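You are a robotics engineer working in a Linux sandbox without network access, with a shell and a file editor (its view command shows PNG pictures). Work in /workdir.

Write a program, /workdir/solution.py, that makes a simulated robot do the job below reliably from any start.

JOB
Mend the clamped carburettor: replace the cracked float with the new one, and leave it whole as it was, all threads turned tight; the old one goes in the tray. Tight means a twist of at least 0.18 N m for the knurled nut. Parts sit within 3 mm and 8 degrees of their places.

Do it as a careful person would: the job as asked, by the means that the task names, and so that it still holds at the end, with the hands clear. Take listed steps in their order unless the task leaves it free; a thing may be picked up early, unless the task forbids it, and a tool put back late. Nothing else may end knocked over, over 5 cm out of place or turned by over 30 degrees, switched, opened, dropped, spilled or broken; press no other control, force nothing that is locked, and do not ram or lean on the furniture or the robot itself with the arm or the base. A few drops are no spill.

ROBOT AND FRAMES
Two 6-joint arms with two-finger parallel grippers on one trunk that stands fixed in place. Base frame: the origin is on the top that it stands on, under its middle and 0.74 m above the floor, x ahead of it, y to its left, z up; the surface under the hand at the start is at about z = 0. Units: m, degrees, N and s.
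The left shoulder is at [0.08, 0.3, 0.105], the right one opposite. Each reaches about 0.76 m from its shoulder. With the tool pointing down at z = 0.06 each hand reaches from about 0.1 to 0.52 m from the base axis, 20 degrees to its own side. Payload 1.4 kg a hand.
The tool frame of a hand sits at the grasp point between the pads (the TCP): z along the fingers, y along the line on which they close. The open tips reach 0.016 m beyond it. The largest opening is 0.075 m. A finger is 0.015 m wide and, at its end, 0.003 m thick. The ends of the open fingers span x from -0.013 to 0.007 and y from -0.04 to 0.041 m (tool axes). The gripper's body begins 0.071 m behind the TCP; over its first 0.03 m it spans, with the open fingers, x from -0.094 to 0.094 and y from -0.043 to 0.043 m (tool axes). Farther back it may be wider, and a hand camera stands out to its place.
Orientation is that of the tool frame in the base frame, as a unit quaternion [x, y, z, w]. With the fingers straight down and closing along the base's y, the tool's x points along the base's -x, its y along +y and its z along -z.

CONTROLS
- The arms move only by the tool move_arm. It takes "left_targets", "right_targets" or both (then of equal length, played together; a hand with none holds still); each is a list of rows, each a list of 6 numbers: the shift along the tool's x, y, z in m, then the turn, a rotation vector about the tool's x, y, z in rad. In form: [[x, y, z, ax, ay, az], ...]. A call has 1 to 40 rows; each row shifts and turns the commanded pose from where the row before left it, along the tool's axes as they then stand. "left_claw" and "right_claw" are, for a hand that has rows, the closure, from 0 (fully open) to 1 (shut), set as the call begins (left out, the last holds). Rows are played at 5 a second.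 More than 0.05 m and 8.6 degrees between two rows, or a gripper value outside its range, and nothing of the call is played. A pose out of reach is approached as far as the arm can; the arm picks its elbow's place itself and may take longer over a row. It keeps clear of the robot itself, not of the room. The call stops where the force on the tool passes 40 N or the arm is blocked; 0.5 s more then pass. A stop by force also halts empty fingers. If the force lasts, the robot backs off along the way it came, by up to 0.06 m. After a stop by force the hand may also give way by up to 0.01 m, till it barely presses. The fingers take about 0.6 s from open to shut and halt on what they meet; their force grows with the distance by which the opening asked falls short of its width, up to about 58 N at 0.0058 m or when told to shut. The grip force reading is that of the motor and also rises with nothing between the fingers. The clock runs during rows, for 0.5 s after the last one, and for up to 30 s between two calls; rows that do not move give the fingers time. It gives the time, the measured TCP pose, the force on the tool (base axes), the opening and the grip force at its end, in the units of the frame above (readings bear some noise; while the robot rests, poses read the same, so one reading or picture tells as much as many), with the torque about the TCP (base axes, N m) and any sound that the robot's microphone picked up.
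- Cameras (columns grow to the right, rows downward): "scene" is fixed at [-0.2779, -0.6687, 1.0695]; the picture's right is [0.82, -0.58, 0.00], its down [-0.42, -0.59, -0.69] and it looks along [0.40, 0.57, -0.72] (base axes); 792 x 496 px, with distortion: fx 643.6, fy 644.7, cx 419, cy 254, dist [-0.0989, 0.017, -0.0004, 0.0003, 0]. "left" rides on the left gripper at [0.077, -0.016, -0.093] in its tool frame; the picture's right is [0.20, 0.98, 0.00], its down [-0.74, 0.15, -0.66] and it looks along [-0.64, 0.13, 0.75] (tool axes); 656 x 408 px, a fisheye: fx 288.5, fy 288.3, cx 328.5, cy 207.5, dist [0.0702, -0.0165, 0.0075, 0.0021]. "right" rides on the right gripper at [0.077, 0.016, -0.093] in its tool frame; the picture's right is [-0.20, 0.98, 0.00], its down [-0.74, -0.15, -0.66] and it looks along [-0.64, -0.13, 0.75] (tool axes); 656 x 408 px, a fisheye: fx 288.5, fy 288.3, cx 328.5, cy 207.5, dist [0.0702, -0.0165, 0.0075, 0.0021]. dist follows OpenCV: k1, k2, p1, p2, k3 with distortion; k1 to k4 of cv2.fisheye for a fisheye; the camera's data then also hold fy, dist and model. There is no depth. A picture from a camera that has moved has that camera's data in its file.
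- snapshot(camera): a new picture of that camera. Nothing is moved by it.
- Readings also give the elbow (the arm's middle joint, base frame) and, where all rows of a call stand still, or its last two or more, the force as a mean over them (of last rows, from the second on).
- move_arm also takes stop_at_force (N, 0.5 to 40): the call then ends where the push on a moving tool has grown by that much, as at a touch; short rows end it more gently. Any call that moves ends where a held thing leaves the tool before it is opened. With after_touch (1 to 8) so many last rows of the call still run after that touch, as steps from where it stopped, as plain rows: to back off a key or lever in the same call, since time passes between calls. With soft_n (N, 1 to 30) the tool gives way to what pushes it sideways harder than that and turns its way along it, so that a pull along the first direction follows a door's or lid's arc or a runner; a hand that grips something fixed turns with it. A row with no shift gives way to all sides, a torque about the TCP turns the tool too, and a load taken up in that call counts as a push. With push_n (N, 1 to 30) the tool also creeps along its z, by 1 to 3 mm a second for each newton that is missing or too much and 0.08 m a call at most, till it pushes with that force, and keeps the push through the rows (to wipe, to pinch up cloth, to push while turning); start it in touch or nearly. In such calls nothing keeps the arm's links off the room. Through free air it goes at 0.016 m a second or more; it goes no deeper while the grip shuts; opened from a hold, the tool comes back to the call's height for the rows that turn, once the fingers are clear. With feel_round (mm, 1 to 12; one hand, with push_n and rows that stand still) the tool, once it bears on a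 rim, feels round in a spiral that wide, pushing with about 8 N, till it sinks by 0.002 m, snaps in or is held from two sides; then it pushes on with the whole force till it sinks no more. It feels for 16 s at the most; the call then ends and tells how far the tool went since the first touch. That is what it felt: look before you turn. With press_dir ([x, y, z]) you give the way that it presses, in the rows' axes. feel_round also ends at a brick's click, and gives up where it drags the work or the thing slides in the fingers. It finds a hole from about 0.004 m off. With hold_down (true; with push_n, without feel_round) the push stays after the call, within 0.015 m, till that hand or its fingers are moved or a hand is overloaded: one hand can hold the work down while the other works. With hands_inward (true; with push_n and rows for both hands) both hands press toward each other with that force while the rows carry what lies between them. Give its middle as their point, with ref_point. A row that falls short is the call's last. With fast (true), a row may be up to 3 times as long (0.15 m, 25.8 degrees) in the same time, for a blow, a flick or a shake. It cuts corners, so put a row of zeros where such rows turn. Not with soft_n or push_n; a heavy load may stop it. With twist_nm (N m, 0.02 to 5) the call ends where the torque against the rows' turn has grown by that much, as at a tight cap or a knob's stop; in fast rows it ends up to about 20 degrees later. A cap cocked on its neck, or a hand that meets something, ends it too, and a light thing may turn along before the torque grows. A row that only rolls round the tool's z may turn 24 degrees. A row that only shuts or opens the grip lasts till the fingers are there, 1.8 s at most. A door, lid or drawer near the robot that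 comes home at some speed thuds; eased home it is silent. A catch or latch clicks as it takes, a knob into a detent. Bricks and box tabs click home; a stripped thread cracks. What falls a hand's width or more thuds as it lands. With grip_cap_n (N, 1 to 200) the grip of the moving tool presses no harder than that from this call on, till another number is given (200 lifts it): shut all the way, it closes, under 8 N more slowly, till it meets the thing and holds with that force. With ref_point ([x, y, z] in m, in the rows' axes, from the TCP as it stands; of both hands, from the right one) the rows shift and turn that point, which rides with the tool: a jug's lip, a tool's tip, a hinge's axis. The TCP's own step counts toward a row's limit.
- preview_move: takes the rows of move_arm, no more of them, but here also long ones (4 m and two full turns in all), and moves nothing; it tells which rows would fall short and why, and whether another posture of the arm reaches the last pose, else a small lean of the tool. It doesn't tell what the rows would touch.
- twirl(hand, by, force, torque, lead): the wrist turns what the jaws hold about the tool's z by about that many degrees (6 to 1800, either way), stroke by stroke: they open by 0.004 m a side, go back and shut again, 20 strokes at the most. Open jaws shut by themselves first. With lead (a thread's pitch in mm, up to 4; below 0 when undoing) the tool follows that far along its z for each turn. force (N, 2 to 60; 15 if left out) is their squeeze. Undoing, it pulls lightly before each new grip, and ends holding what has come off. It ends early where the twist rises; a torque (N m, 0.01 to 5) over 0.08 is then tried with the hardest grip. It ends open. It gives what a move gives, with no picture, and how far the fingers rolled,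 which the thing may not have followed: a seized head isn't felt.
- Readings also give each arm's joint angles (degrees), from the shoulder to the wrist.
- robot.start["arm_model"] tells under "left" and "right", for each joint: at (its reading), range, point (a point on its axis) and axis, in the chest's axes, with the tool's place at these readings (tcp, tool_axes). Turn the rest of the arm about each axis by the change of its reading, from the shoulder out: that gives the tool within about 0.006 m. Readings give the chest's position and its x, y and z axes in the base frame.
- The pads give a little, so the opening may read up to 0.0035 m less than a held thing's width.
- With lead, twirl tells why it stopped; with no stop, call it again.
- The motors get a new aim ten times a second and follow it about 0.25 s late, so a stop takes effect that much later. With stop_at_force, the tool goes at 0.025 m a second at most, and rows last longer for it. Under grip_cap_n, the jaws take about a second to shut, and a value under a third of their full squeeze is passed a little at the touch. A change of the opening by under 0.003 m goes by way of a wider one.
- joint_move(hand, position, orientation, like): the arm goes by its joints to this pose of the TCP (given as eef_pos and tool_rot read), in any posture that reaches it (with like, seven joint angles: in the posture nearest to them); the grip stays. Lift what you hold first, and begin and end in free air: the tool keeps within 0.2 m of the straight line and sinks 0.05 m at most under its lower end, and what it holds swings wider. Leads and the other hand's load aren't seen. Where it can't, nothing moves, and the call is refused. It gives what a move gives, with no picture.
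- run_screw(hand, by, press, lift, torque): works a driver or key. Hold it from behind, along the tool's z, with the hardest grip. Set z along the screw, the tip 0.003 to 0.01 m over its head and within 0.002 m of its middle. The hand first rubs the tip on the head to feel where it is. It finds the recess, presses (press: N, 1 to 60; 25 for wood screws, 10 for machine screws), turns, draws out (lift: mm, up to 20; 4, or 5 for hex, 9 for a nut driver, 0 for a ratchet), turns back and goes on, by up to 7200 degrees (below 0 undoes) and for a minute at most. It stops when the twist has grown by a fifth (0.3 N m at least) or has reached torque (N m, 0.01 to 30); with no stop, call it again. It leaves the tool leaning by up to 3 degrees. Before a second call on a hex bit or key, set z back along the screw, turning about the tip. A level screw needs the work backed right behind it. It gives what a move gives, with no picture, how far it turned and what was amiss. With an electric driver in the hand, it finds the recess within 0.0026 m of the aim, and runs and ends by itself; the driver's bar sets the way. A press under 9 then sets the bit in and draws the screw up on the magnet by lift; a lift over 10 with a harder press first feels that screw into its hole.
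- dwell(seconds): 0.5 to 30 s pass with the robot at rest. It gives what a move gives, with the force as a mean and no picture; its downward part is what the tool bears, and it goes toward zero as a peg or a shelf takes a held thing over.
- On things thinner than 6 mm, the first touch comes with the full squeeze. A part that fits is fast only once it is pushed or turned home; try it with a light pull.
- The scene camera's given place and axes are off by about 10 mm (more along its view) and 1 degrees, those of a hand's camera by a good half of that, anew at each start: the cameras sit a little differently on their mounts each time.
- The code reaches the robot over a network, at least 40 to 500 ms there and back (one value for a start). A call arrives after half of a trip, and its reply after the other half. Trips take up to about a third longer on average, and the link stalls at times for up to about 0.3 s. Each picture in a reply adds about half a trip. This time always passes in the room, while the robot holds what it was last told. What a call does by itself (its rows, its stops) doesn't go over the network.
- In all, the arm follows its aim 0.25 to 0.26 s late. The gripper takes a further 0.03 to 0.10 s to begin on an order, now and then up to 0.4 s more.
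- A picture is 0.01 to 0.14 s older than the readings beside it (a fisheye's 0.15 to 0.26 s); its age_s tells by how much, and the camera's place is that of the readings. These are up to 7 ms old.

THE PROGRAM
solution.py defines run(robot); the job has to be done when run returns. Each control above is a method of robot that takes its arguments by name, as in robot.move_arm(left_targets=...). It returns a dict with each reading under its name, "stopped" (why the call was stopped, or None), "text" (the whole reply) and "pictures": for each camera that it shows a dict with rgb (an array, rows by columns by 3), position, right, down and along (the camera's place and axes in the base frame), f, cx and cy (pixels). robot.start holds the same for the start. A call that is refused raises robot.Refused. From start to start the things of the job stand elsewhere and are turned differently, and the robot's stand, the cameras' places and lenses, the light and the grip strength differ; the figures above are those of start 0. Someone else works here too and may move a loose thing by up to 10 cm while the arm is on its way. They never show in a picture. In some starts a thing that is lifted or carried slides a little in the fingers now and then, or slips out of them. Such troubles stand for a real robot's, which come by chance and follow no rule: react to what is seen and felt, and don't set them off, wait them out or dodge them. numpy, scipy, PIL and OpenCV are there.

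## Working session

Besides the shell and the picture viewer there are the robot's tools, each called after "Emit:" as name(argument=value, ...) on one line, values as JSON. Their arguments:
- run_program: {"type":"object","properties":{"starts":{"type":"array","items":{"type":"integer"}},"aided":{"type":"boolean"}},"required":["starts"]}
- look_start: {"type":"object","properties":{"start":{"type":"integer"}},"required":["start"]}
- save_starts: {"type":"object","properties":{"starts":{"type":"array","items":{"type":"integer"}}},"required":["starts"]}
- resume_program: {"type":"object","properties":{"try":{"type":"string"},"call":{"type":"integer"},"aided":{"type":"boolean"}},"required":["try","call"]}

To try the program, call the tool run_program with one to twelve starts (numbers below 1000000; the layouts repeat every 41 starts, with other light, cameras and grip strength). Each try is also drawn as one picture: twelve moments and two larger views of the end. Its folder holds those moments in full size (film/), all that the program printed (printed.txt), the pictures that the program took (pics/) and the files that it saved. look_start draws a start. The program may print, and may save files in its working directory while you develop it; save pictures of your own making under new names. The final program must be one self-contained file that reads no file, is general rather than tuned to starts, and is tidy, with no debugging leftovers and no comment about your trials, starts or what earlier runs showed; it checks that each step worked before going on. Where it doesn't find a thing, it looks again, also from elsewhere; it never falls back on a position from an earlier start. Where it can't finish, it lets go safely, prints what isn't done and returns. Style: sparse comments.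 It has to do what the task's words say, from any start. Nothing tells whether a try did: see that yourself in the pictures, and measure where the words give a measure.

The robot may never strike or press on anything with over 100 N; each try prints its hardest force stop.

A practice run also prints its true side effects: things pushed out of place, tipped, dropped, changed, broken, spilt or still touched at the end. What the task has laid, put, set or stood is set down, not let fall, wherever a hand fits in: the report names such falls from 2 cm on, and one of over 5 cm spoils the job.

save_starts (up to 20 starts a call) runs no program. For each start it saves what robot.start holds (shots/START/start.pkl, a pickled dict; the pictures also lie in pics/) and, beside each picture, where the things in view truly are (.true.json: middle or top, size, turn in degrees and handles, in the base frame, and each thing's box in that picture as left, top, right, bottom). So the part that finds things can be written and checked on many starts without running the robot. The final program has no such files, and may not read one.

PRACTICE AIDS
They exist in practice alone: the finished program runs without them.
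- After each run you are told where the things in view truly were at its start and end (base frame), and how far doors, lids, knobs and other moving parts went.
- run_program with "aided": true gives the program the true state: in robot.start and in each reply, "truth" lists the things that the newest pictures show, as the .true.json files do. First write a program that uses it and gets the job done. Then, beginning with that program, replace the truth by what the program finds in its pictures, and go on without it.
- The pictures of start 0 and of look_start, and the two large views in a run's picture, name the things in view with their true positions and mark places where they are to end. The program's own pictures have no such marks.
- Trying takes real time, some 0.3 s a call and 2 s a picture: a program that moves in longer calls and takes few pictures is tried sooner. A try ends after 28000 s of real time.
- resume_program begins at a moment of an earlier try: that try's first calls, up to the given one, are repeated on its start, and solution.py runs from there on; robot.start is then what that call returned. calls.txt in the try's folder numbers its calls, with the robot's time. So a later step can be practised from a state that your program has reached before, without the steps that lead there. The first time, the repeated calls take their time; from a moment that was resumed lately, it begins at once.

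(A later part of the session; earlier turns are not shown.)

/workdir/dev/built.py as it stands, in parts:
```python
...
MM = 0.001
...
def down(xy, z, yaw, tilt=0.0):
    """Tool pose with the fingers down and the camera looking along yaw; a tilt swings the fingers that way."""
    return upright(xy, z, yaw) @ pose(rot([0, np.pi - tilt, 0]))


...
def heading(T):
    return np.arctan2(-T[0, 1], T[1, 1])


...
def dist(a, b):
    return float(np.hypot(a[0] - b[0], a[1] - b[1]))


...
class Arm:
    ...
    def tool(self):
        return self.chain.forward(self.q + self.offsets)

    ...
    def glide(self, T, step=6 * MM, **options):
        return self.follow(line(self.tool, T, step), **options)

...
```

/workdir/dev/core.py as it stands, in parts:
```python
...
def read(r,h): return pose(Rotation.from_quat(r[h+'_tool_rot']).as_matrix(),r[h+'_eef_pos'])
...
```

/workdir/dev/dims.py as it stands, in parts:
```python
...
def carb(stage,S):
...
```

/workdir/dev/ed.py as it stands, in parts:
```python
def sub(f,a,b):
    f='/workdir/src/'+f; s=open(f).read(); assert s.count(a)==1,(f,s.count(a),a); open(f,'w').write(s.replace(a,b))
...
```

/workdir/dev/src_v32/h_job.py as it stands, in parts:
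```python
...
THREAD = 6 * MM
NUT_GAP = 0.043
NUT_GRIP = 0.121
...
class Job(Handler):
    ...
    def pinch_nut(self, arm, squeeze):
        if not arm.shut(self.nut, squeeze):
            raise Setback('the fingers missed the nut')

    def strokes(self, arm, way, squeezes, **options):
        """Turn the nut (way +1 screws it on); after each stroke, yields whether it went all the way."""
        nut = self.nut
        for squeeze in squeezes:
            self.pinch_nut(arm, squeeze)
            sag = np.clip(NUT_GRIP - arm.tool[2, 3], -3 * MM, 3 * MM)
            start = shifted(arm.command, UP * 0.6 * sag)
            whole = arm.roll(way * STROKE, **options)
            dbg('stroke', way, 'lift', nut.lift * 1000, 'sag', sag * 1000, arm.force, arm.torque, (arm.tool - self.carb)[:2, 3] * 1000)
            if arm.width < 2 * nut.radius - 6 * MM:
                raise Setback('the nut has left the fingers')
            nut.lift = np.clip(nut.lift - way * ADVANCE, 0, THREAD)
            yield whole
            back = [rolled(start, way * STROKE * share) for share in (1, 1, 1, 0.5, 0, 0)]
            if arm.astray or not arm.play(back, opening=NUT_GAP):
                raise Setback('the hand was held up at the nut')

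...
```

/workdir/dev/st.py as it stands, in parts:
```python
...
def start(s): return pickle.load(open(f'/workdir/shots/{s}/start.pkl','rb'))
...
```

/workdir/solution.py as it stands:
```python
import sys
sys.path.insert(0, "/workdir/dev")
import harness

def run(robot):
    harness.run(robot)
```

```bash
cd /workdir/dev; python - <<'E'
from ed import *
sub('h_job.py','''        nut = self.nut
        for squeeze in squeezes:
            self.pinch_nut(arm, squeeze)
''','''        nut, centred = self.nut, down(self.carb[:2, 3], NUT_GRIP, heading(arm.tool))
        for squeeze in squeezes:
            dbg('pinch at', (centred - arm.tool)[:3, 3] @ arm.tool[:3, :3] * 1000)
            if dist(arm.tool[:3, 3], centred[:3, 3]) > 2.5 * MM:
                arm.glide(centred, 1.5 * MM, free=False)
                dbg('pinch now', (centred - arm.tool)[:3, 3] @ arm.tool[:3, :3] * 1000)
            self.pinch_nut(arm, squeeze)
''')
E
cd ..; dev/build.sh '' ''
```

```text
(no output)
```

Emit:
run_program(starts=[86,79,80], aided=true)

```text
start 86: the program ran to its end; ended at 463 s after 237 calls; force stops 0; side effects: none; picture: runs/037_start86/film.png
truly, at the start (base frame, m): clamped carburettor middle [0.091, 0.12, 0.053], turned -102.0 degrees; new float middle [0.22, 0.251, 0.011], turned -149.0 degrees; float cup middle [0.091, 0.12, 0.083], turned -102.0 degrees; knurled nut middle [0.091, 0.12, 0.107], turned -102.0 degrees; scrap top [0.229, -0.063, 0.004], turned -80.0 degrees; idle screw middle [0.483, -0.252, 0.079], turned to 180.0 degrees (shut 0.0, open 540.0); choke knob middle [0.448, -0.218, 0.054], slid to 0.0 (shut 0.0, open 0.013); throttle lever middle [0.47, -0.243, 0.047], turned to -0.0 degrees (shut 0.0, open 75.0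); carburettor leaflet middle [0.413, 0.358, 0.133], turned -74.0 degrees; stripped carburettor middle [0.493, -0.208, 0.046], turned -70.0 degrees; oily cotton waste middle [0.367, -0.134, 0.016]; float pin middle [0.553, -0.324, 0.001], turned -37.0 degrees; jet needle middle [0.57, -0.289, 0.001], turned -44.0 degrees; big screwdriver middle [0.307, -0.361, 0.013], turned 33.0 degrees; fallen leaf middle [0.484, -0.452, 0.001], turned -120.0 degrees; float bowl middle [0.572, -0.396, 0.02], turned -48.0 degrees
truly, at the end (base frame, m): clamped carburettor middle [0.091, 0.121, 0.053], turned -102.0 degrees; float cup middle [0.09, 0.121, 0.083], turned -138.0 degrees; knurled nut middle [0.091, 0.121, 0.107], turned 73.0 degrees; cracked float middle [0.227, -0.059, 0.015], turned -91.0 degrees; scrap top [0.229, -0.063, 0.004], turned -80.0 degrees; big screwdriver middle [0.307, -0.361, 0.013], turned 33.0 degrees; carburettor leaflet middle [0.413, 0.358, 0.133], turned -74.0 degrees; choke knob middle [0.448, -0.218, 0.054], slid to 0.0 (shut 0.0, open 0.013); fallen leaf middle [0.484, -0.452, 0.001], turned -120.0 degrees; idle screw middle [0.483, -0.252, 0.079], turned to 180.0 degrees (shut 0.0, open 540.0); throttle lever middle [0.47, -0.243, 0.047], turned to -0.0 degrees (shut 0.0, open 75.0); oily cotton waste middle [0.367, -0.134, 0.016]; tray middle [0.229, -0.063, 0.012], turned -80.0 degrees; pilot jet middle [0.495, -0.215, 0.083], turned -70.0 degrees; fallen leaf middle [0.02, 0.73, 0.002], turned 153.0 degrees; stripped carburettor middle [0.493, -0.208, 0.046], turned -70.0 degrees
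truly, parts that move: idle screw turns from 0 (shut) to 540 (open) degrees: 180 at the start, 180 to 180 on the way, 180 at the end; choke knob slides from 0 (shut) to 13 (open) mm: 0 at the start, 0 to 0 on the way, 0 at the end; throttle lever turns from 0 (shut) to 75 (open) degrees: -0 at the start, -0 to -0 on the way, -0 at the end
[232] The nut took a twist of 0.34 N m.
[237] FINISHED
real 444.18130326271057 robot 463.1

start 79: the program ran to its end; ended at 483 s after 238 calls; force stops 0; side effects: none; picture: runs/037_start79/film.png
truly, at the start (base frame, m): clamped carburettor middle [0.159, 0.072, 0.053], turned -74.0 degrees; new float middle [0.281, 0.308, 0.011], turned 149.0 degrees; float cup middle [0.159, 0.072, 0.083], turned -74.0 degrees; knurled nut middle [0.159, 0.072, 0.107], turned -74.0 degrees; scrap top [0.179, -0.129, 0.004], turned -120.0 degrees; idle screw middle [0.483, -0.252, 0.079], turned to 180.0 degrees (shut 0.0, open 540.0); choke knob middle [0.448, -0.218, 0.054], slid to 0.0 (shut 0.0, open 0.013); throttle lever middle [0.47, -0.243, 0.047], turned to -0.0 degrees (shut 0.0, open 75.0); carburettor leaflet middle [0.429, 0.325, 0.133], turned -90.0 degrees; stripped carburettor middle [0.493, -0.208, 0.046], turned -70.0 degrees; oily cotton waste middle [0.367, -0.134, 0.016]; float pin middle [0.553, -0.324, 0.001], turned -37.0 degrees; jet needle middle [0.57, -0.289, 0.001], turned -44.0 degrees; big screwdriver middle [0.307, -0.361, 0.013], turned 33.0 degrees; fallen leaf middle [0.484, -0.452, 0.001], turned -120.0 degrees; float bowl middle [0.572, -0.396, 0.02], turned -48.0 degrees
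truly, at the end (base frame, m): clamped carburettor middle [0.159, 0.072, 0.053], turned -74.0 degrees; float cup middle [0.159, 0.072, 0.083], turned -74.0 degrees; knurled nut middle [0.159, 0.072, 0.107], turned 97.0 degrees; cracked float middle [0.183, -0.131, 0.015], turned -22.0 degrees; big screwdriver middle [0.307, -0.361, 0.013], turned 33.0 degrees; sweet wrapper middle [0.233, 0.559, 0.0], its own corners [[0.211, 0.556, 0.0], [0.249, 0.545, 0.0], [0.255, 0.562, 0.0], [0.216, 0.574, 0.0]], 100% lying open; carburettor leaflet middle [0.429, 0.325, 0.133], turned -90.0 degrees; tray middle [0.179, -0.129, 0.012], turned -120.0 degrees; choke knob middle [0.448, -0.218, 0.054], slid to 0.0 (shut 0.0, open 0.013); fallen leaf middle [0.484, -0.452, 0.001], turned -120.0 degrees; idle screw middle [0.483, -0.252, 0.079], turned to 180.0 degrees (shut 0.0, open 540.0); throttle lever middle [0.47, -0.243, 0.047], turned to -0.0 degrees (shut 0.0, open 75.0); oily cotton waste middle [0.367, -0.134, 0.016]; pilot jet middle [0.495, -0.215, 0.083], turned -70.0 degrees; stripped carburettor middle [0.493, -0.208, 0.046], turned -70.0 degrees; fallen leaf middle [0.02, 0.73, 0.002], turned 153.0 degrees
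truly, parts that move: idle screw turns from 0 (shut) to 540 (open) degrees: 180 at the start, 180 to 180 on the way, 180 at the end; choke knob slides from 0 (shut) to 13 (open) mm: 0 at the start, 0 to 0 on the way, 0 at the end; throttle lever turns from 0 (shut) to 75 (open) degrees: -0 at the start, -0 to -0 on the way, -0 at the end
[233] The nut took a twist of 0.37 N m.
[238] FINISHED
real 466.17615032196045 robot 482.9

start 80: the program ran to its end; ended at 456 s after 238 calls; force stops 0; side effects: none; picture: runs/037_start80/film.png
truly, at the start (base frame, m): clamped carburettor middle [0.132, 0.159, 0.053], turned -157.0 degrees; new float middle [0.254, 0.181, 0.011], turned -31.0 degrees; float cup middle [0.132, 0.159, 0.083], turned -157.0 degrees; knurled nut middle [0.132, 0.159, 0.107], turned -157.0 degrees; idle screw middle [0.483, -0.252, 0.079], turned to 180.0 degrees (shut 0.0, open 540.0); choke knob middle [0.448, -0.218, 0.054], slid to 0.0 (shut 0.0, open 0.013); throttle lever middle [0.47, -0.243, 0.047], turned to -0.0 degrees (shut 0.0, open 75.0); pilot jet middle [0.495, -0.215, 0.083], turned -70.0 degrees; carburettor leaflet middle [0.43, 0.337, 0.133], turned -92.0 degrees; stripped carburettor middle [0.493, -0.208, 0.046], turned -70.0 degrees; oily cotton waste middle [0.367, -0.134, 0.016]; float pin middle [0.553, -0.324, 0.001], turned -37.0 degrees; jet needle middle [0.57, -0.289, 0.001], turned -44.0 degrees; big screwdriver middle [0.307, -0.361, 0.013], turned 33.0 degrees; fallen leaf middle [0.484, -0.452, 0.001], turned -120.0 degrees; float bowl middle [0.572, -0.396, 0.02], turned -48.0 degrees
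truly, at the end (base frame, m): clamped carburettor middle [0.132, 0.159, 0.053], turned -157.0 degrees; float cup middle [0.132, 0.159, 0.083], turned 90.0 degrees; knurled nut middle [0.132, 0.159, 0.107], turned 155.0 degrees; big screwdriver middle [0.307, -0.361, 0.013], turned 33.0 degrees; sweet wrapper middle [0.233, 0.559, 0.0], its own corners [[0.211, 0.556, 0.0], [0.249, 0.545, 0.0], [0.255, 0.562, 0.0], [0.216, 0.574, 0.0]], 100% lying open; carburettor leaflet middle [0.43, 0.337, 0.133], turned -92.0 degrees; tray middle [0.198, -0.109, 0.012], turned -77.0 degrees; choke knob middle [0.448, -0.218, 0.054], slid to 0.0 (shut 0.0, open 0.013); fallen leaf middle [0.484, -0.452, 0.001], turned -120.0 degrees; idle screw middle [0.483, -0.252, 0.079], turned to 180.0 degrees (shut 0.0, open 540.0); throttle lever middle [0.47, -0.243, 0.047], turned to -0.0 degrees (shut 0.0, open 75.0); oily cotton waste middle [0.367, -0.134, 0.016]; pilot jet middle [0.495, -0.215, 0.083], turned -70.0 degrees; stripped carburettor middle [0.493, -0.208, 0.046], turned -70.0 degrees; fallen leaf middle [0.02, 0.73, 0.002], turned 153.0 degrees; float pin middle [0.553, -0.324, 0.001], turned -37.0 degrees
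truly, parts that move: idle screw turns from 0 (shut) to 540 (open) degrees: 180 at the start, 180 to 180 on the way, 180 at the end; choke knob slides from 0 (shut) to 13 (open) mm: 0 at the start, 0 to 0 on the way, 0 at the end; throttle lever turns from 0 (shut) to 75 (open) degrees: -0 at the start, -0 to -0 on the way, -0 at the end
[233] The nut took a twist of 0.34 N m.
[238] FINISHED
real 436.75964736938477 robot 455.9
```

```bash
cd /workdir; for s in 86 79 80; do echo == $s; grep -E 'pinch|stroke|>>>|pull' runs/037_start$s/dbg.txt | sed -E 's/^\[[0-9]+ [0-9]+\] //; s/lift.*sag//' | tr -s ' ' | awk '/stroke/{print b " | " $0; b=""; next} {b=b " " $0}' | cut -c1-200; done
```

```text
== 86
 pinch at [-0.76 -0.11 -0.7 ] | stroke -1 0.695 [-3.9 -1.6 0.5] [-0.39 0. -0.02] [-7.88 -4.64]
 pinch at [-2.16 -7.14 3.82] pinch now [-0.11 -0.32 -0.5 ] | stroke -1 0.502 [-4.7 -2.4 0.6] [-0.26 -0.08 -0.04] [-7.17 -4.46]
 pinch at [-3.15 -7.86 3.23] pinch now [ 0.24 -0.86 0.16] | stroke -1 -0.133 [-3.9 -2. -0.2] [-0.3 -0.08 -0.07] [-6.44 -4.26]
 pinch at [-2.17 -7.46 2.22] pinch now [ 0.03 -0.19 -0.19] | stroke -1 0.192 [-3.1 -1.4 -0.9] [-0.29 -0.03 -0.05] [-7.04 -4.31]
 pinch at [-3.25 -7.33 1.92] pinch now [-0.03 -0.59 0.13] | stroke -1 -0.257 [-5.2 -3.6 -0.2] [-0.33 -0.07 -0.04] [-6.95 -4.22]
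 pinch at [-2.22 -7.58 2.22] pinch now [-0.43 -0.54 0.16] | stroke -1 -0.166 [-4.8 -2.5 -0.2] [-0.29 -0.04 -0.02] [-6.94 -4.25]
 pinch at [-2.18 -7.88 2.32] pinch now [-0.36 -0.44 -0.82] | stroke -1 0.78 [-3.7 -1.5 1.3] [-0.43 -0.03 -0.05] [-7.45 -4.38]
 pinch at [-3.04 -7.5 2.53] pinch now [-0.31 -0.03 -0.79] | stroke -1 0.766 [-3.1 -1.4 -0.2] [-0.29 -0.02 -0.04] [-6.83 -4.24]
 pinch at [-1.93 -7.13 2.64] pinch now [ 0.09 -0.58 -0.37] | stroke -1 0.343 [-3. -1.7 -0.5] [-0.39 -0.06 -0.07] [-6.94 -4.33]
 pinch at [-2.66 -7.66 2.73] pinch now [-0.02 -0.4 0.03] | stroke -1 -0.032 [-3.1 -1.6 0.4] [-0.26 -0.03 -0.05] [-6.65 -4.16]
 pull 0.865 [-2.7 1.2 -9.1] pinch at [-2.79 -7.59 3.33] pinch now [ 0.23 -0.87 -0.07] | stroke -1 0.069 [-4.9 -1.9 0.7] [-0.41 -0.04 -0.05] [-6.97 -4.37]
 pull 1.355 [-2.5 0.9 -8.2] pinch at [-2.62 -7.55 3.34] pinch now [ 0.64 -0.52 0.2 ] | stroke -1 -0.224 [ 0. -1.1 0.9] [-0.05 0. -0.05] [ 6.03 -6.56]
 pull 10.17 [-0.3 1.4 -0.8] pull 1.191 [ 3.4 1.6 -11.4] pinch at [0.42 0.61 0.87] | stroke 1 -0.972 [4.6 0.3 0.8] [-0.22 -0.17 0.02] [ 4.31 -1.57]
 pinch at [-3.67 6.95 3.42] pinch now [-0.73 -0.82 1.07] | stroke 1 -1.114 [3.1 0.5 0.7] [-0.19 -0.08 0.03] [ 5.53 -1.29]
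 pinch at [-3.5 7.45 3.14] pinch now [-1.01 -0.5 1.4 ] | stroke 1 -1.284 [4.8 0.2 0.3] [-0.25 -0.16 0.03] [ 7.24 -0.69]
 pinch at [-3.85 7.21 2.85] pinch now [-1.09 -0.32 0.86] | stroke 1 -1.219 [ 3.2 0.6 -0.3] [-0.2 -0.13 0.07] [ 5.86 -1.47]
 pinch at [-3.99 7.58 2.54] pinch now [-0.6 -0.18 1.21] | stroke 1 -1.181 [4.1 0.2 0.4] [-0.23 -0.16 0.04] [ 6.88 -0.6 ]
 pinch at [-3.51 7.55 2.54] pinch now [-0.95 -0.89 1.06] | stroke 1 -1.104 [ 3.3 -0.1 -0.7] [-0.2 -0.1 0.04] [ 5.91 -1.26]
 pinch at [-3.54 7.01 2.85] pinch now [-1.02 -0.5 1.18] | stroke 1 -1.18 [ 2.4 0.3 -0.1] [-0.26 -0.15 0.02] [ 5.35 -1.61]
 pinch at [-2.93 7.03 3.07] pinch now [-0.9 -0.98 0.87] | stroke 1 -0.796 [2.4 0.3 0.8] [-0.23 -0.17 0.08] [ 5.34 -1.5 ]
 pinch at [-3.04 6.97 2.94] pinch now [-0.68 -0.98 0.97] | stroke 1 -0.981 [ 4.1 0. -0.5] [-0.18 -0.13 0.04] [ 6.49 -0.83]
 pinch at [-2.27 6.85 2.35] pinch now [-0.8 -0.93 0.65] | stroke 1 -0.682 [ 3.7 -0.6 0.4] [-0.16 -0.13 0.08] [ 5.8 -0.88]
 pinch at [-1.62 6.25 2.66] pinch now [-1.43 -1.68 0.42] | stroke 1 -0.638 [0.1 0. 0.4] [-0.1 0.03 -0.3 ] [-0.78 -0.23]
== 79
 pinch at [-1.31 -0.41 -0.33] | stroke -1 0.344 [-1.9 -0.5 -0.1] [-0.42 -0.23 -0.05] [-8.24 -1.39]
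 pinch at [-1.14 -1.25 1.17] | stroke -1 -1.025 [-2.5 -1.4 -0.3] [-0.28 -0.19 -0.06] [-8.44 -1.47]
 pinch at [-0.86 -0.85 0.14] | stroke -1 -0.127 [ 0.1 -1.4 0.8] [-0.23 -0.09 -0.08] [-8.23 -1.38]
 pinch at [-0.85 -1.16 0.74] | stroke -1 0.08 [-0.5 -0.4 -0.2] [-0.28 -0.16 -0.06] [-8.02 -1.39]
 pinch at [ 0.13 -1.69 -0.63] | stroke -1 1.063 [-1.5 -0.6 0. ] [-0.27 -0.13 -0.06] [-7.5 -1. ]
 pinch at [-1.09 -1.67 1.37] | stroke -1 -0.539 [-2. -0.2 0.8] [-0.38 -0.17 -0.05] [-8.34 -1.38]
 pinch at [-1.62 -1.63 1.36] | stroke -1 -0.727 [-1.4 -1.6 -1.2] [-0.25 -0.17 -0.02] [-8.04 -1.29]
 pinch at [ 0.13 -1.04 0.26] | stroke -1 0.063 [-1.7 0.4 0.4] [-0.33 -0.18 -0.06] [-7.82 -1.19]
 pinch at [-0.99 -1.42 0.15] | stroke -1 0.474 [-1. -0.4 1. ] [-0.29 -0.18 -0.05] [-8.02 -1.29]
 pinch at [-1.09 -1.66 1.07] | stroke -1 -0.229 [-1.7 -0.5 0.9] [-0.33 -0.19 -0.05] [-8.34 -1.78]
 pull 0.758 [-4.1 2.2 -8.7] pinch at [-0.88 -0.76 0.45] | stroke -1 -0.435 [-1.8 0. 0.4] [-0.27 -0.18 -0.04] [-8.21 -1.28]
 pull 0.765 [ -2.8 1.4 -10.5] pinch at [ 0.46 -2.62 0.48] pinch now [-0.44 -0.68 -0.93] | stroke -1 0.928 [-0.7 -0.7 -0.4] [-0.03 0.01 -0.05] [-7.43 -1.2 ]
 pull 11.184 [-0.4 0.6 -1.3] pull 0.762 [ 2.2 1.9 -9.8] pinch at [-0.55 1.03 1.2 ] | stroke 1 -1.067 [ 0.1 -0.4 0.8] [-0.19 -0.1 0.05] [ 6.83 -2.58]
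 pinch at [-3.08 4.9 0.55] pinch now [-0.79 1.01 -1.3 ] | stroke 1 0.829 [ 0.4 -0.1 0.5] [-0.29 -0.14 0.06] [ 7.72 -1.83]
 pinch at [-2.64 5.53 0.47] pinch now [-0.38 1.31 -1.79] | stroke 1 1.622 [ 1.5 -1.2 -0.8] [-0.17 -0.12 0.07] [ 6.83 -2.57]
 pinch at [-1.98 5.46 0.46] pinch now [-1.36 0.99 -1.58] | stroke 1 1.623 [ 1. -0.1 -0.4] [-0.27 -0.15 0.04] [ 8.31 -1.74]
 pinch at [-2.61 6.83 0.86] pinch now [-1.29 1.74 -0.98] | stroke 1 0.941 [ 0.9 -1.4 0.8] [-0.18 -0.13 0.07] [ 7.42 -2.26]
 pinch at [-2.64 4.59 0.05] pinch now [-1.14 1.37 -1.07] | stroke 1 0.921 [ 1.6 -0.8 0.5] [-0.22 -0.14 0.07] [ 7.81 -1.95]
 pinch at [-2.37 5.1 1.34] pinch now [-0.93 1.41 -1.68] | stroke 1 1.717 [ 1.8 -1.6 0. ] [-0.12 -0.12 0.01] [ 7.33 -2.25]
 pinch at [-2.32 6.31 1.18] pinch now [ 0.75 1.96 -1.38] | stroke 1 1.237 [ 1.6 -0.1 -0.2] [-0.21 -0.13 0.06] [ 6.84 -2.47]
 pinch at [-2.21 5.79 1.03] pinch now [-0.23 0.19 -1.13] | stroke 1 1.142 [ 0. -0.9 0.1] [-0.17 -0.13 0.06] [ 6.34 -2.59]
 pinch at [-2.59 5.09 0.34] pinch now [-0.44 2.81 -0.44] | stroke 1 0.417 [ 2.4 -0.8 -0.3] [-0.21 -0.15 0.09] [ 7.52 -1.95]
 pinch at [-2.49 6.43 0.88] pinch now [-0.44 1.03 -2. ] | stroke 1 1.626 [1.7 0.3 1.4] [-0.22 0.04 -0.07] [-0.29 1.63]
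== 80
 pinch at [ 0.04 0.53 -0.62] | stroke -1 0.517 [-0.9 0.7 0.2] [-0.39 -0.24 -0.05] [-3.93 -0.36]
 pinch at [-0.87 -6.39 3.91] pinch now [-0.59 0.84 -0.73] | stroke -1 0.732 [-1.4 -0.5 1.2] [-0.19 -0.15 -0.05] [-4.94 -0.56]
 pinch at [ 1.1 -6.55 2.99] pinch now [0.32 0.63 0.17] | stroke -1 -0.078 [-0.3 1. -0.3] [-0.28 -0.2 -0.07] [-3.82 -0.06]
 pinch at [-0.49 -6.19 2.86] pinch now [-0.42 1.01 0.54] | stroke -1 -0.549 [ 0.7 1.3 -0.9] [-0.28 -0.12 -0.03] [-5. -0.84]
 pinch at [ 0.39 -6.18 2.37] pinch now [0.09 1.59 0.64] | stroke -1 -0.528 [-0.3 0.6 -0.1] [-0.34 -0.19 -0.05] [-4.53 -0.16]
 pinch at [ 0.54 -6.22 1.14] pinch now [-0.33 0.72 -0.14] | stroke -1 0.141 [1.3 0.7 0.2] [-0.25 -0.11 -0.04] [-4.72 -0.45]
 pinch at [ 0.29 -6.21 2.29] pinch now [-0.62 1.57 0.15] | stroke -1 -0.06 [-0.5 0.9 0.7] [-0.39 -0.16 -0.05] [-5.61 -1.03]
 pinch at [ 0.89 -6.64 2.34] pinch now [-0.24 1.07 0.65] | stroke -1 -0.439 [0.2 0.3 0. ] [-0.24 -0.15 -0.03] [-4.81 -0.55]
 pinch at [-0.25 -6.1 2.37] pinch now [-0.56 0.76 0.37] | stroke -1 -0.586 [0. 0. 0.1] [-0.19 -0.07 -0.07] [-5.13 -0.55]
 pinch at [ 1.47 -6.53 2.24] pinch now [ 0.22 0.59 -0.03] | stroke -1 0.046 [ 0.6 0.3 -0.1] [-0.2 -0.08 -0.03] [-4.58 -0.33]
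 pinch at [-0.22 -7.14 2.28] pinch now [-0.21 1.29 -0.03] | stroke -1 0.141 [0.7 0.3 1.6] [-0.08 -0.03 -0.05] [-5.12 -1.04]
 pull 10.333 [ 1.4 0.5 -0.6] pull 0.584 [ 3.2 0.9 -11.6] pinch at [-0.63 0.79 0.36] | stroke 1 -0.454 [ 1.1 -1.8 -0.5] [-0.13 -0.14 0.05] [ 4.47 -2.04]
 pinch at [0.97 5.37 3.01] pinch now [-0.41 -1.05 0.8 ] | stroke 1 -0.693 [ 1.1 -1.2 0.6] [-0.16 -0.13 0.04] [ 4.58 -1.93]
 pinch at [-0.25 5.88 2.21] pinch now [-0.55 -1.02 0.82] | stroke 1 -0.714 [ 0.6 -0.8 1.6] [-0.22 -0.12 0.08] [ 4.09 -2.46]
 pinch at [-1.58 5.85 1.69] pinch now [-0.39 -0.39 0.75] | stroke 1 -0.745 [-0.5 -0.1 0. ] [-0.27 -0.15 0.08] [ 4.29 -1.93]
 pinch at [-4.63 6.46 2.3 ] pinch now [-0.26 -0.41 0.55] | stroke 1 -0.556 [ 0.9 -0.2 1.5] [-0.17 -0.11 0.06] [ 3.9 -2.48]
 pinch at [-1.09 6.04 1.38] pinch now [-0.41 -1.38 0.13] | stroke 1 -0.217 [ 0.7 -0.5 0.5] [-0.19 -0.16 0.02] [ 4.78 -1.82]
 pinch at [-0.76 6.12 2.12] pinch now [ 0.5 -0.58 0.72] | stroke 1 -0.822 [ 0. -0.4 1.4] [-0.16 -0.07 0.04] [ 3.5 -2.47]
 pinch at [-1.02 5.72 1.09] pinch now [-0.8 -0.69 1.23] | stroke 1 -0.831 [ 0.9 -1.1 -0.1] [-0.21 -0.14 0.04] [ 5.48 -1.8 ]
 pinch at [-0.38 5.45 1.71] pinch now [ 0.36 -1.07 0.51] | stroke 1 -0.421 [-0.2 -0.8 0.9] [-0.18 -0.06 0.06] [ 3.51 -2.77]
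 pinch at [-1.01 6.45 1.49] pinch now [ 0.07 -1.02 0.63] | stroke 1 -0.919 [ 0.6 0.2 -0.4] [-0.21 -0.16 0.05] [ 4.58 -2.16]
 pinch at [-1.54 5.26 1.62] pinch now [-0.57 -1.49 0.83] | stroke 1 -0.618 [-0.1 -0.4 0.4] [-0.09 0.05 -0.15] [-5.16 3.15]
```

```bash
cd /workdir; sed -i 's/^NUT_GAP = 0.043/NUT_GAP = 0.049/' src/h_job.py; cp -r src dev/src_v33; dev/final.sh; cat > dev/lint.py <<'E'
import ast,re,collections
s=open('/workdir/solution.py').read(); t=ast.parse(s)
for f in ast.walk(t):
    if isinstance(f,ast.FunctionDef):
        st={n.id for n in ast.walk(f) if isinstance(n,ast.Name) and isinstance(n.ctx,ast.Store)}|{a.arg for a in f.args.args}
        ld={n.id for n in ast.walk(f) if isinstance(n,ast.Name) and isinstance(n.ctx,ast.Load)}
        if st-ld-{'_','self'}: print('unused in',f.name,st-ld-{'_','self'})
words=collections.Counter(re.findall(r'\w+',s))
print('once:',[n.name for n in ast.walk(t) if isinstance(n,(ast.FunctionDef,ast.ClassDef)) and words[n.name]<2],[x.id for n in t.body if isinstance(n,ast.Assign) for x in ast.walk(n) if isinstance(x,ast.Name) and isinstance(x.ctx,ast.Store) and words[x.id]<2])
st={n.attr for n in ast.walk(t) if isinstance(n,ast.Attribute) and isinstance(n.ctx,ast.Store)}; ld={n.attr for n in ast.walk(t) if isinstance(n,ast.Attribute) and isinstance(n.ctx,ast.Load)}
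print('attrs never read',st-ld)
print('long',[(i+1,len(l)) for i,l in enumerate(s.split('\n')) if len(l)>124])
print('blank runs',[s[:m.start()].count('\n')+1 for m in re.finditer(r'\n{4,}',s)])
E
python dev/lint.py; grep -n '#' solution.py | grep -v -- '-----' | cut -c1-170
```

```text
python3.13: No module named pyflakes
 1781 10778 85848 solution.py
once: [] []
attrs never read set()
long [(615, 128), (1158, 126)]
blank runs [380]
346:# A finger's silhouette in mm: along the tool's x, outward from the pad, along the tool's z.
471:# Ways in which the top of a fallen part may point.
867:# An outline seen from close by lies a little inside the true one, so the part seems farther off than it is.
872:# The mast between the arms leans backward: middle, radius and top of some drums that hold it.
874:# Points on a finger, and on the gripper's body and camera, in the tool frame.
1057:        # The plate alone leaves the tilt uncertain, and the top may then settle on wrong edges.
1435:            # A slack grip lets a load that stands on its edge settle flat.
```

```bash
cd /workdir && wc -l solution.py src/* && cat dev/final.sh && awk 'length>124{print FILENAME": "FNR": "$0}' src/*.py && sed -n 372,386p solution.py
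```

```text
  1781 solution.py
   144 src/a_geometry.py
   198 src/b_view.py
    39 src/c_models.py
   258 src/d_search.py
   228 src/e_arm.py
   432 src/f_bench.py
   279 src/g_job.py
   241 src/h_job.py
  3600 total
#!/bin/bash
# clean self-contained solution.py
cd /workdir; cat src/[a-z]_*.py | grep -v -E '^\s*dbg(_view|_follow|_held)?\(' > solution.py
python -c "import ast;ast.parse(open('solution.py').read())"; grep -n dbg solution.py; python -m pyflakes solution.py 2>&1 | head -20; wc solution.py
src/d_search.py: 236:     new = Part('new float', drum, bore, [], [('gold', 30, 1, ring(20, 1, 20, 4))], finish=(61, -32, 35, 0.5), seat=66, play=0.4)
src/f_bench.py: 296:         dbg('grip', part.name, np.array([f.support for f in fits]), (arm.camera @ fit.T)[:3, 3] * 1000, difference(arm.grip, arm.camera @ fit.T) * 1000)
src/f_bench.py: 307:         if part.fallen and expected is not None and np.linalg.norm(part.centre(expected) - view.T[:3, 3]) < 8.5 * part.radius:
src/f_bench.py: 330:                 dbg('spot', part.name, round(score, 2), bonus, np.array(fit.shares), fit.count, part.centre(T) * 1000, T[:3, 2], part.merit(fit))
src/f_bench.py: 347:             dbg('perched', part.name, np.array(fit.shares), fit.count, (part.centre(T) - [*xy, 0]) * 1000, T[:3, 2], part.merit(fit))
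src/g_job.py: 177:         dbg('regrip', part.name, lean / DEG, seen is not None and ((part.centre(seen) - part.centre(where)) * 1000, seen[:3, 2] @ where[:3, 2]), (arm.tool - path[-1])[:3, 3] * 1000, arm.force)
src/h_job.py: 42:             dbg('stroke', way, 'lift', nut.lift * 1000, 'sag', sag * 1000, arm.force, arm.torque, (arm.tool - self.carb)[:2, 3] * 1000)
    return model


def cover_fingers(view, T, width):
    solid = np.vstack([FINGER_BACK, FINGER_BACK * [1, 0, 1], FINGER_PAD, FINGER_TIP, FINGER_ROOT])
    for side in (-1, 1):
        for piece in (solid[:, 2] > -0.013, solid[:, 2] < -0.005):
            view.cover(view.hidden, T, finger(solid[piece], side, width))
    view.cover(view.hidden, T, box(16, 130, -100, -63))



# ---------------------------------------------------------------- searching

def frame(length, width, height, margin):
```

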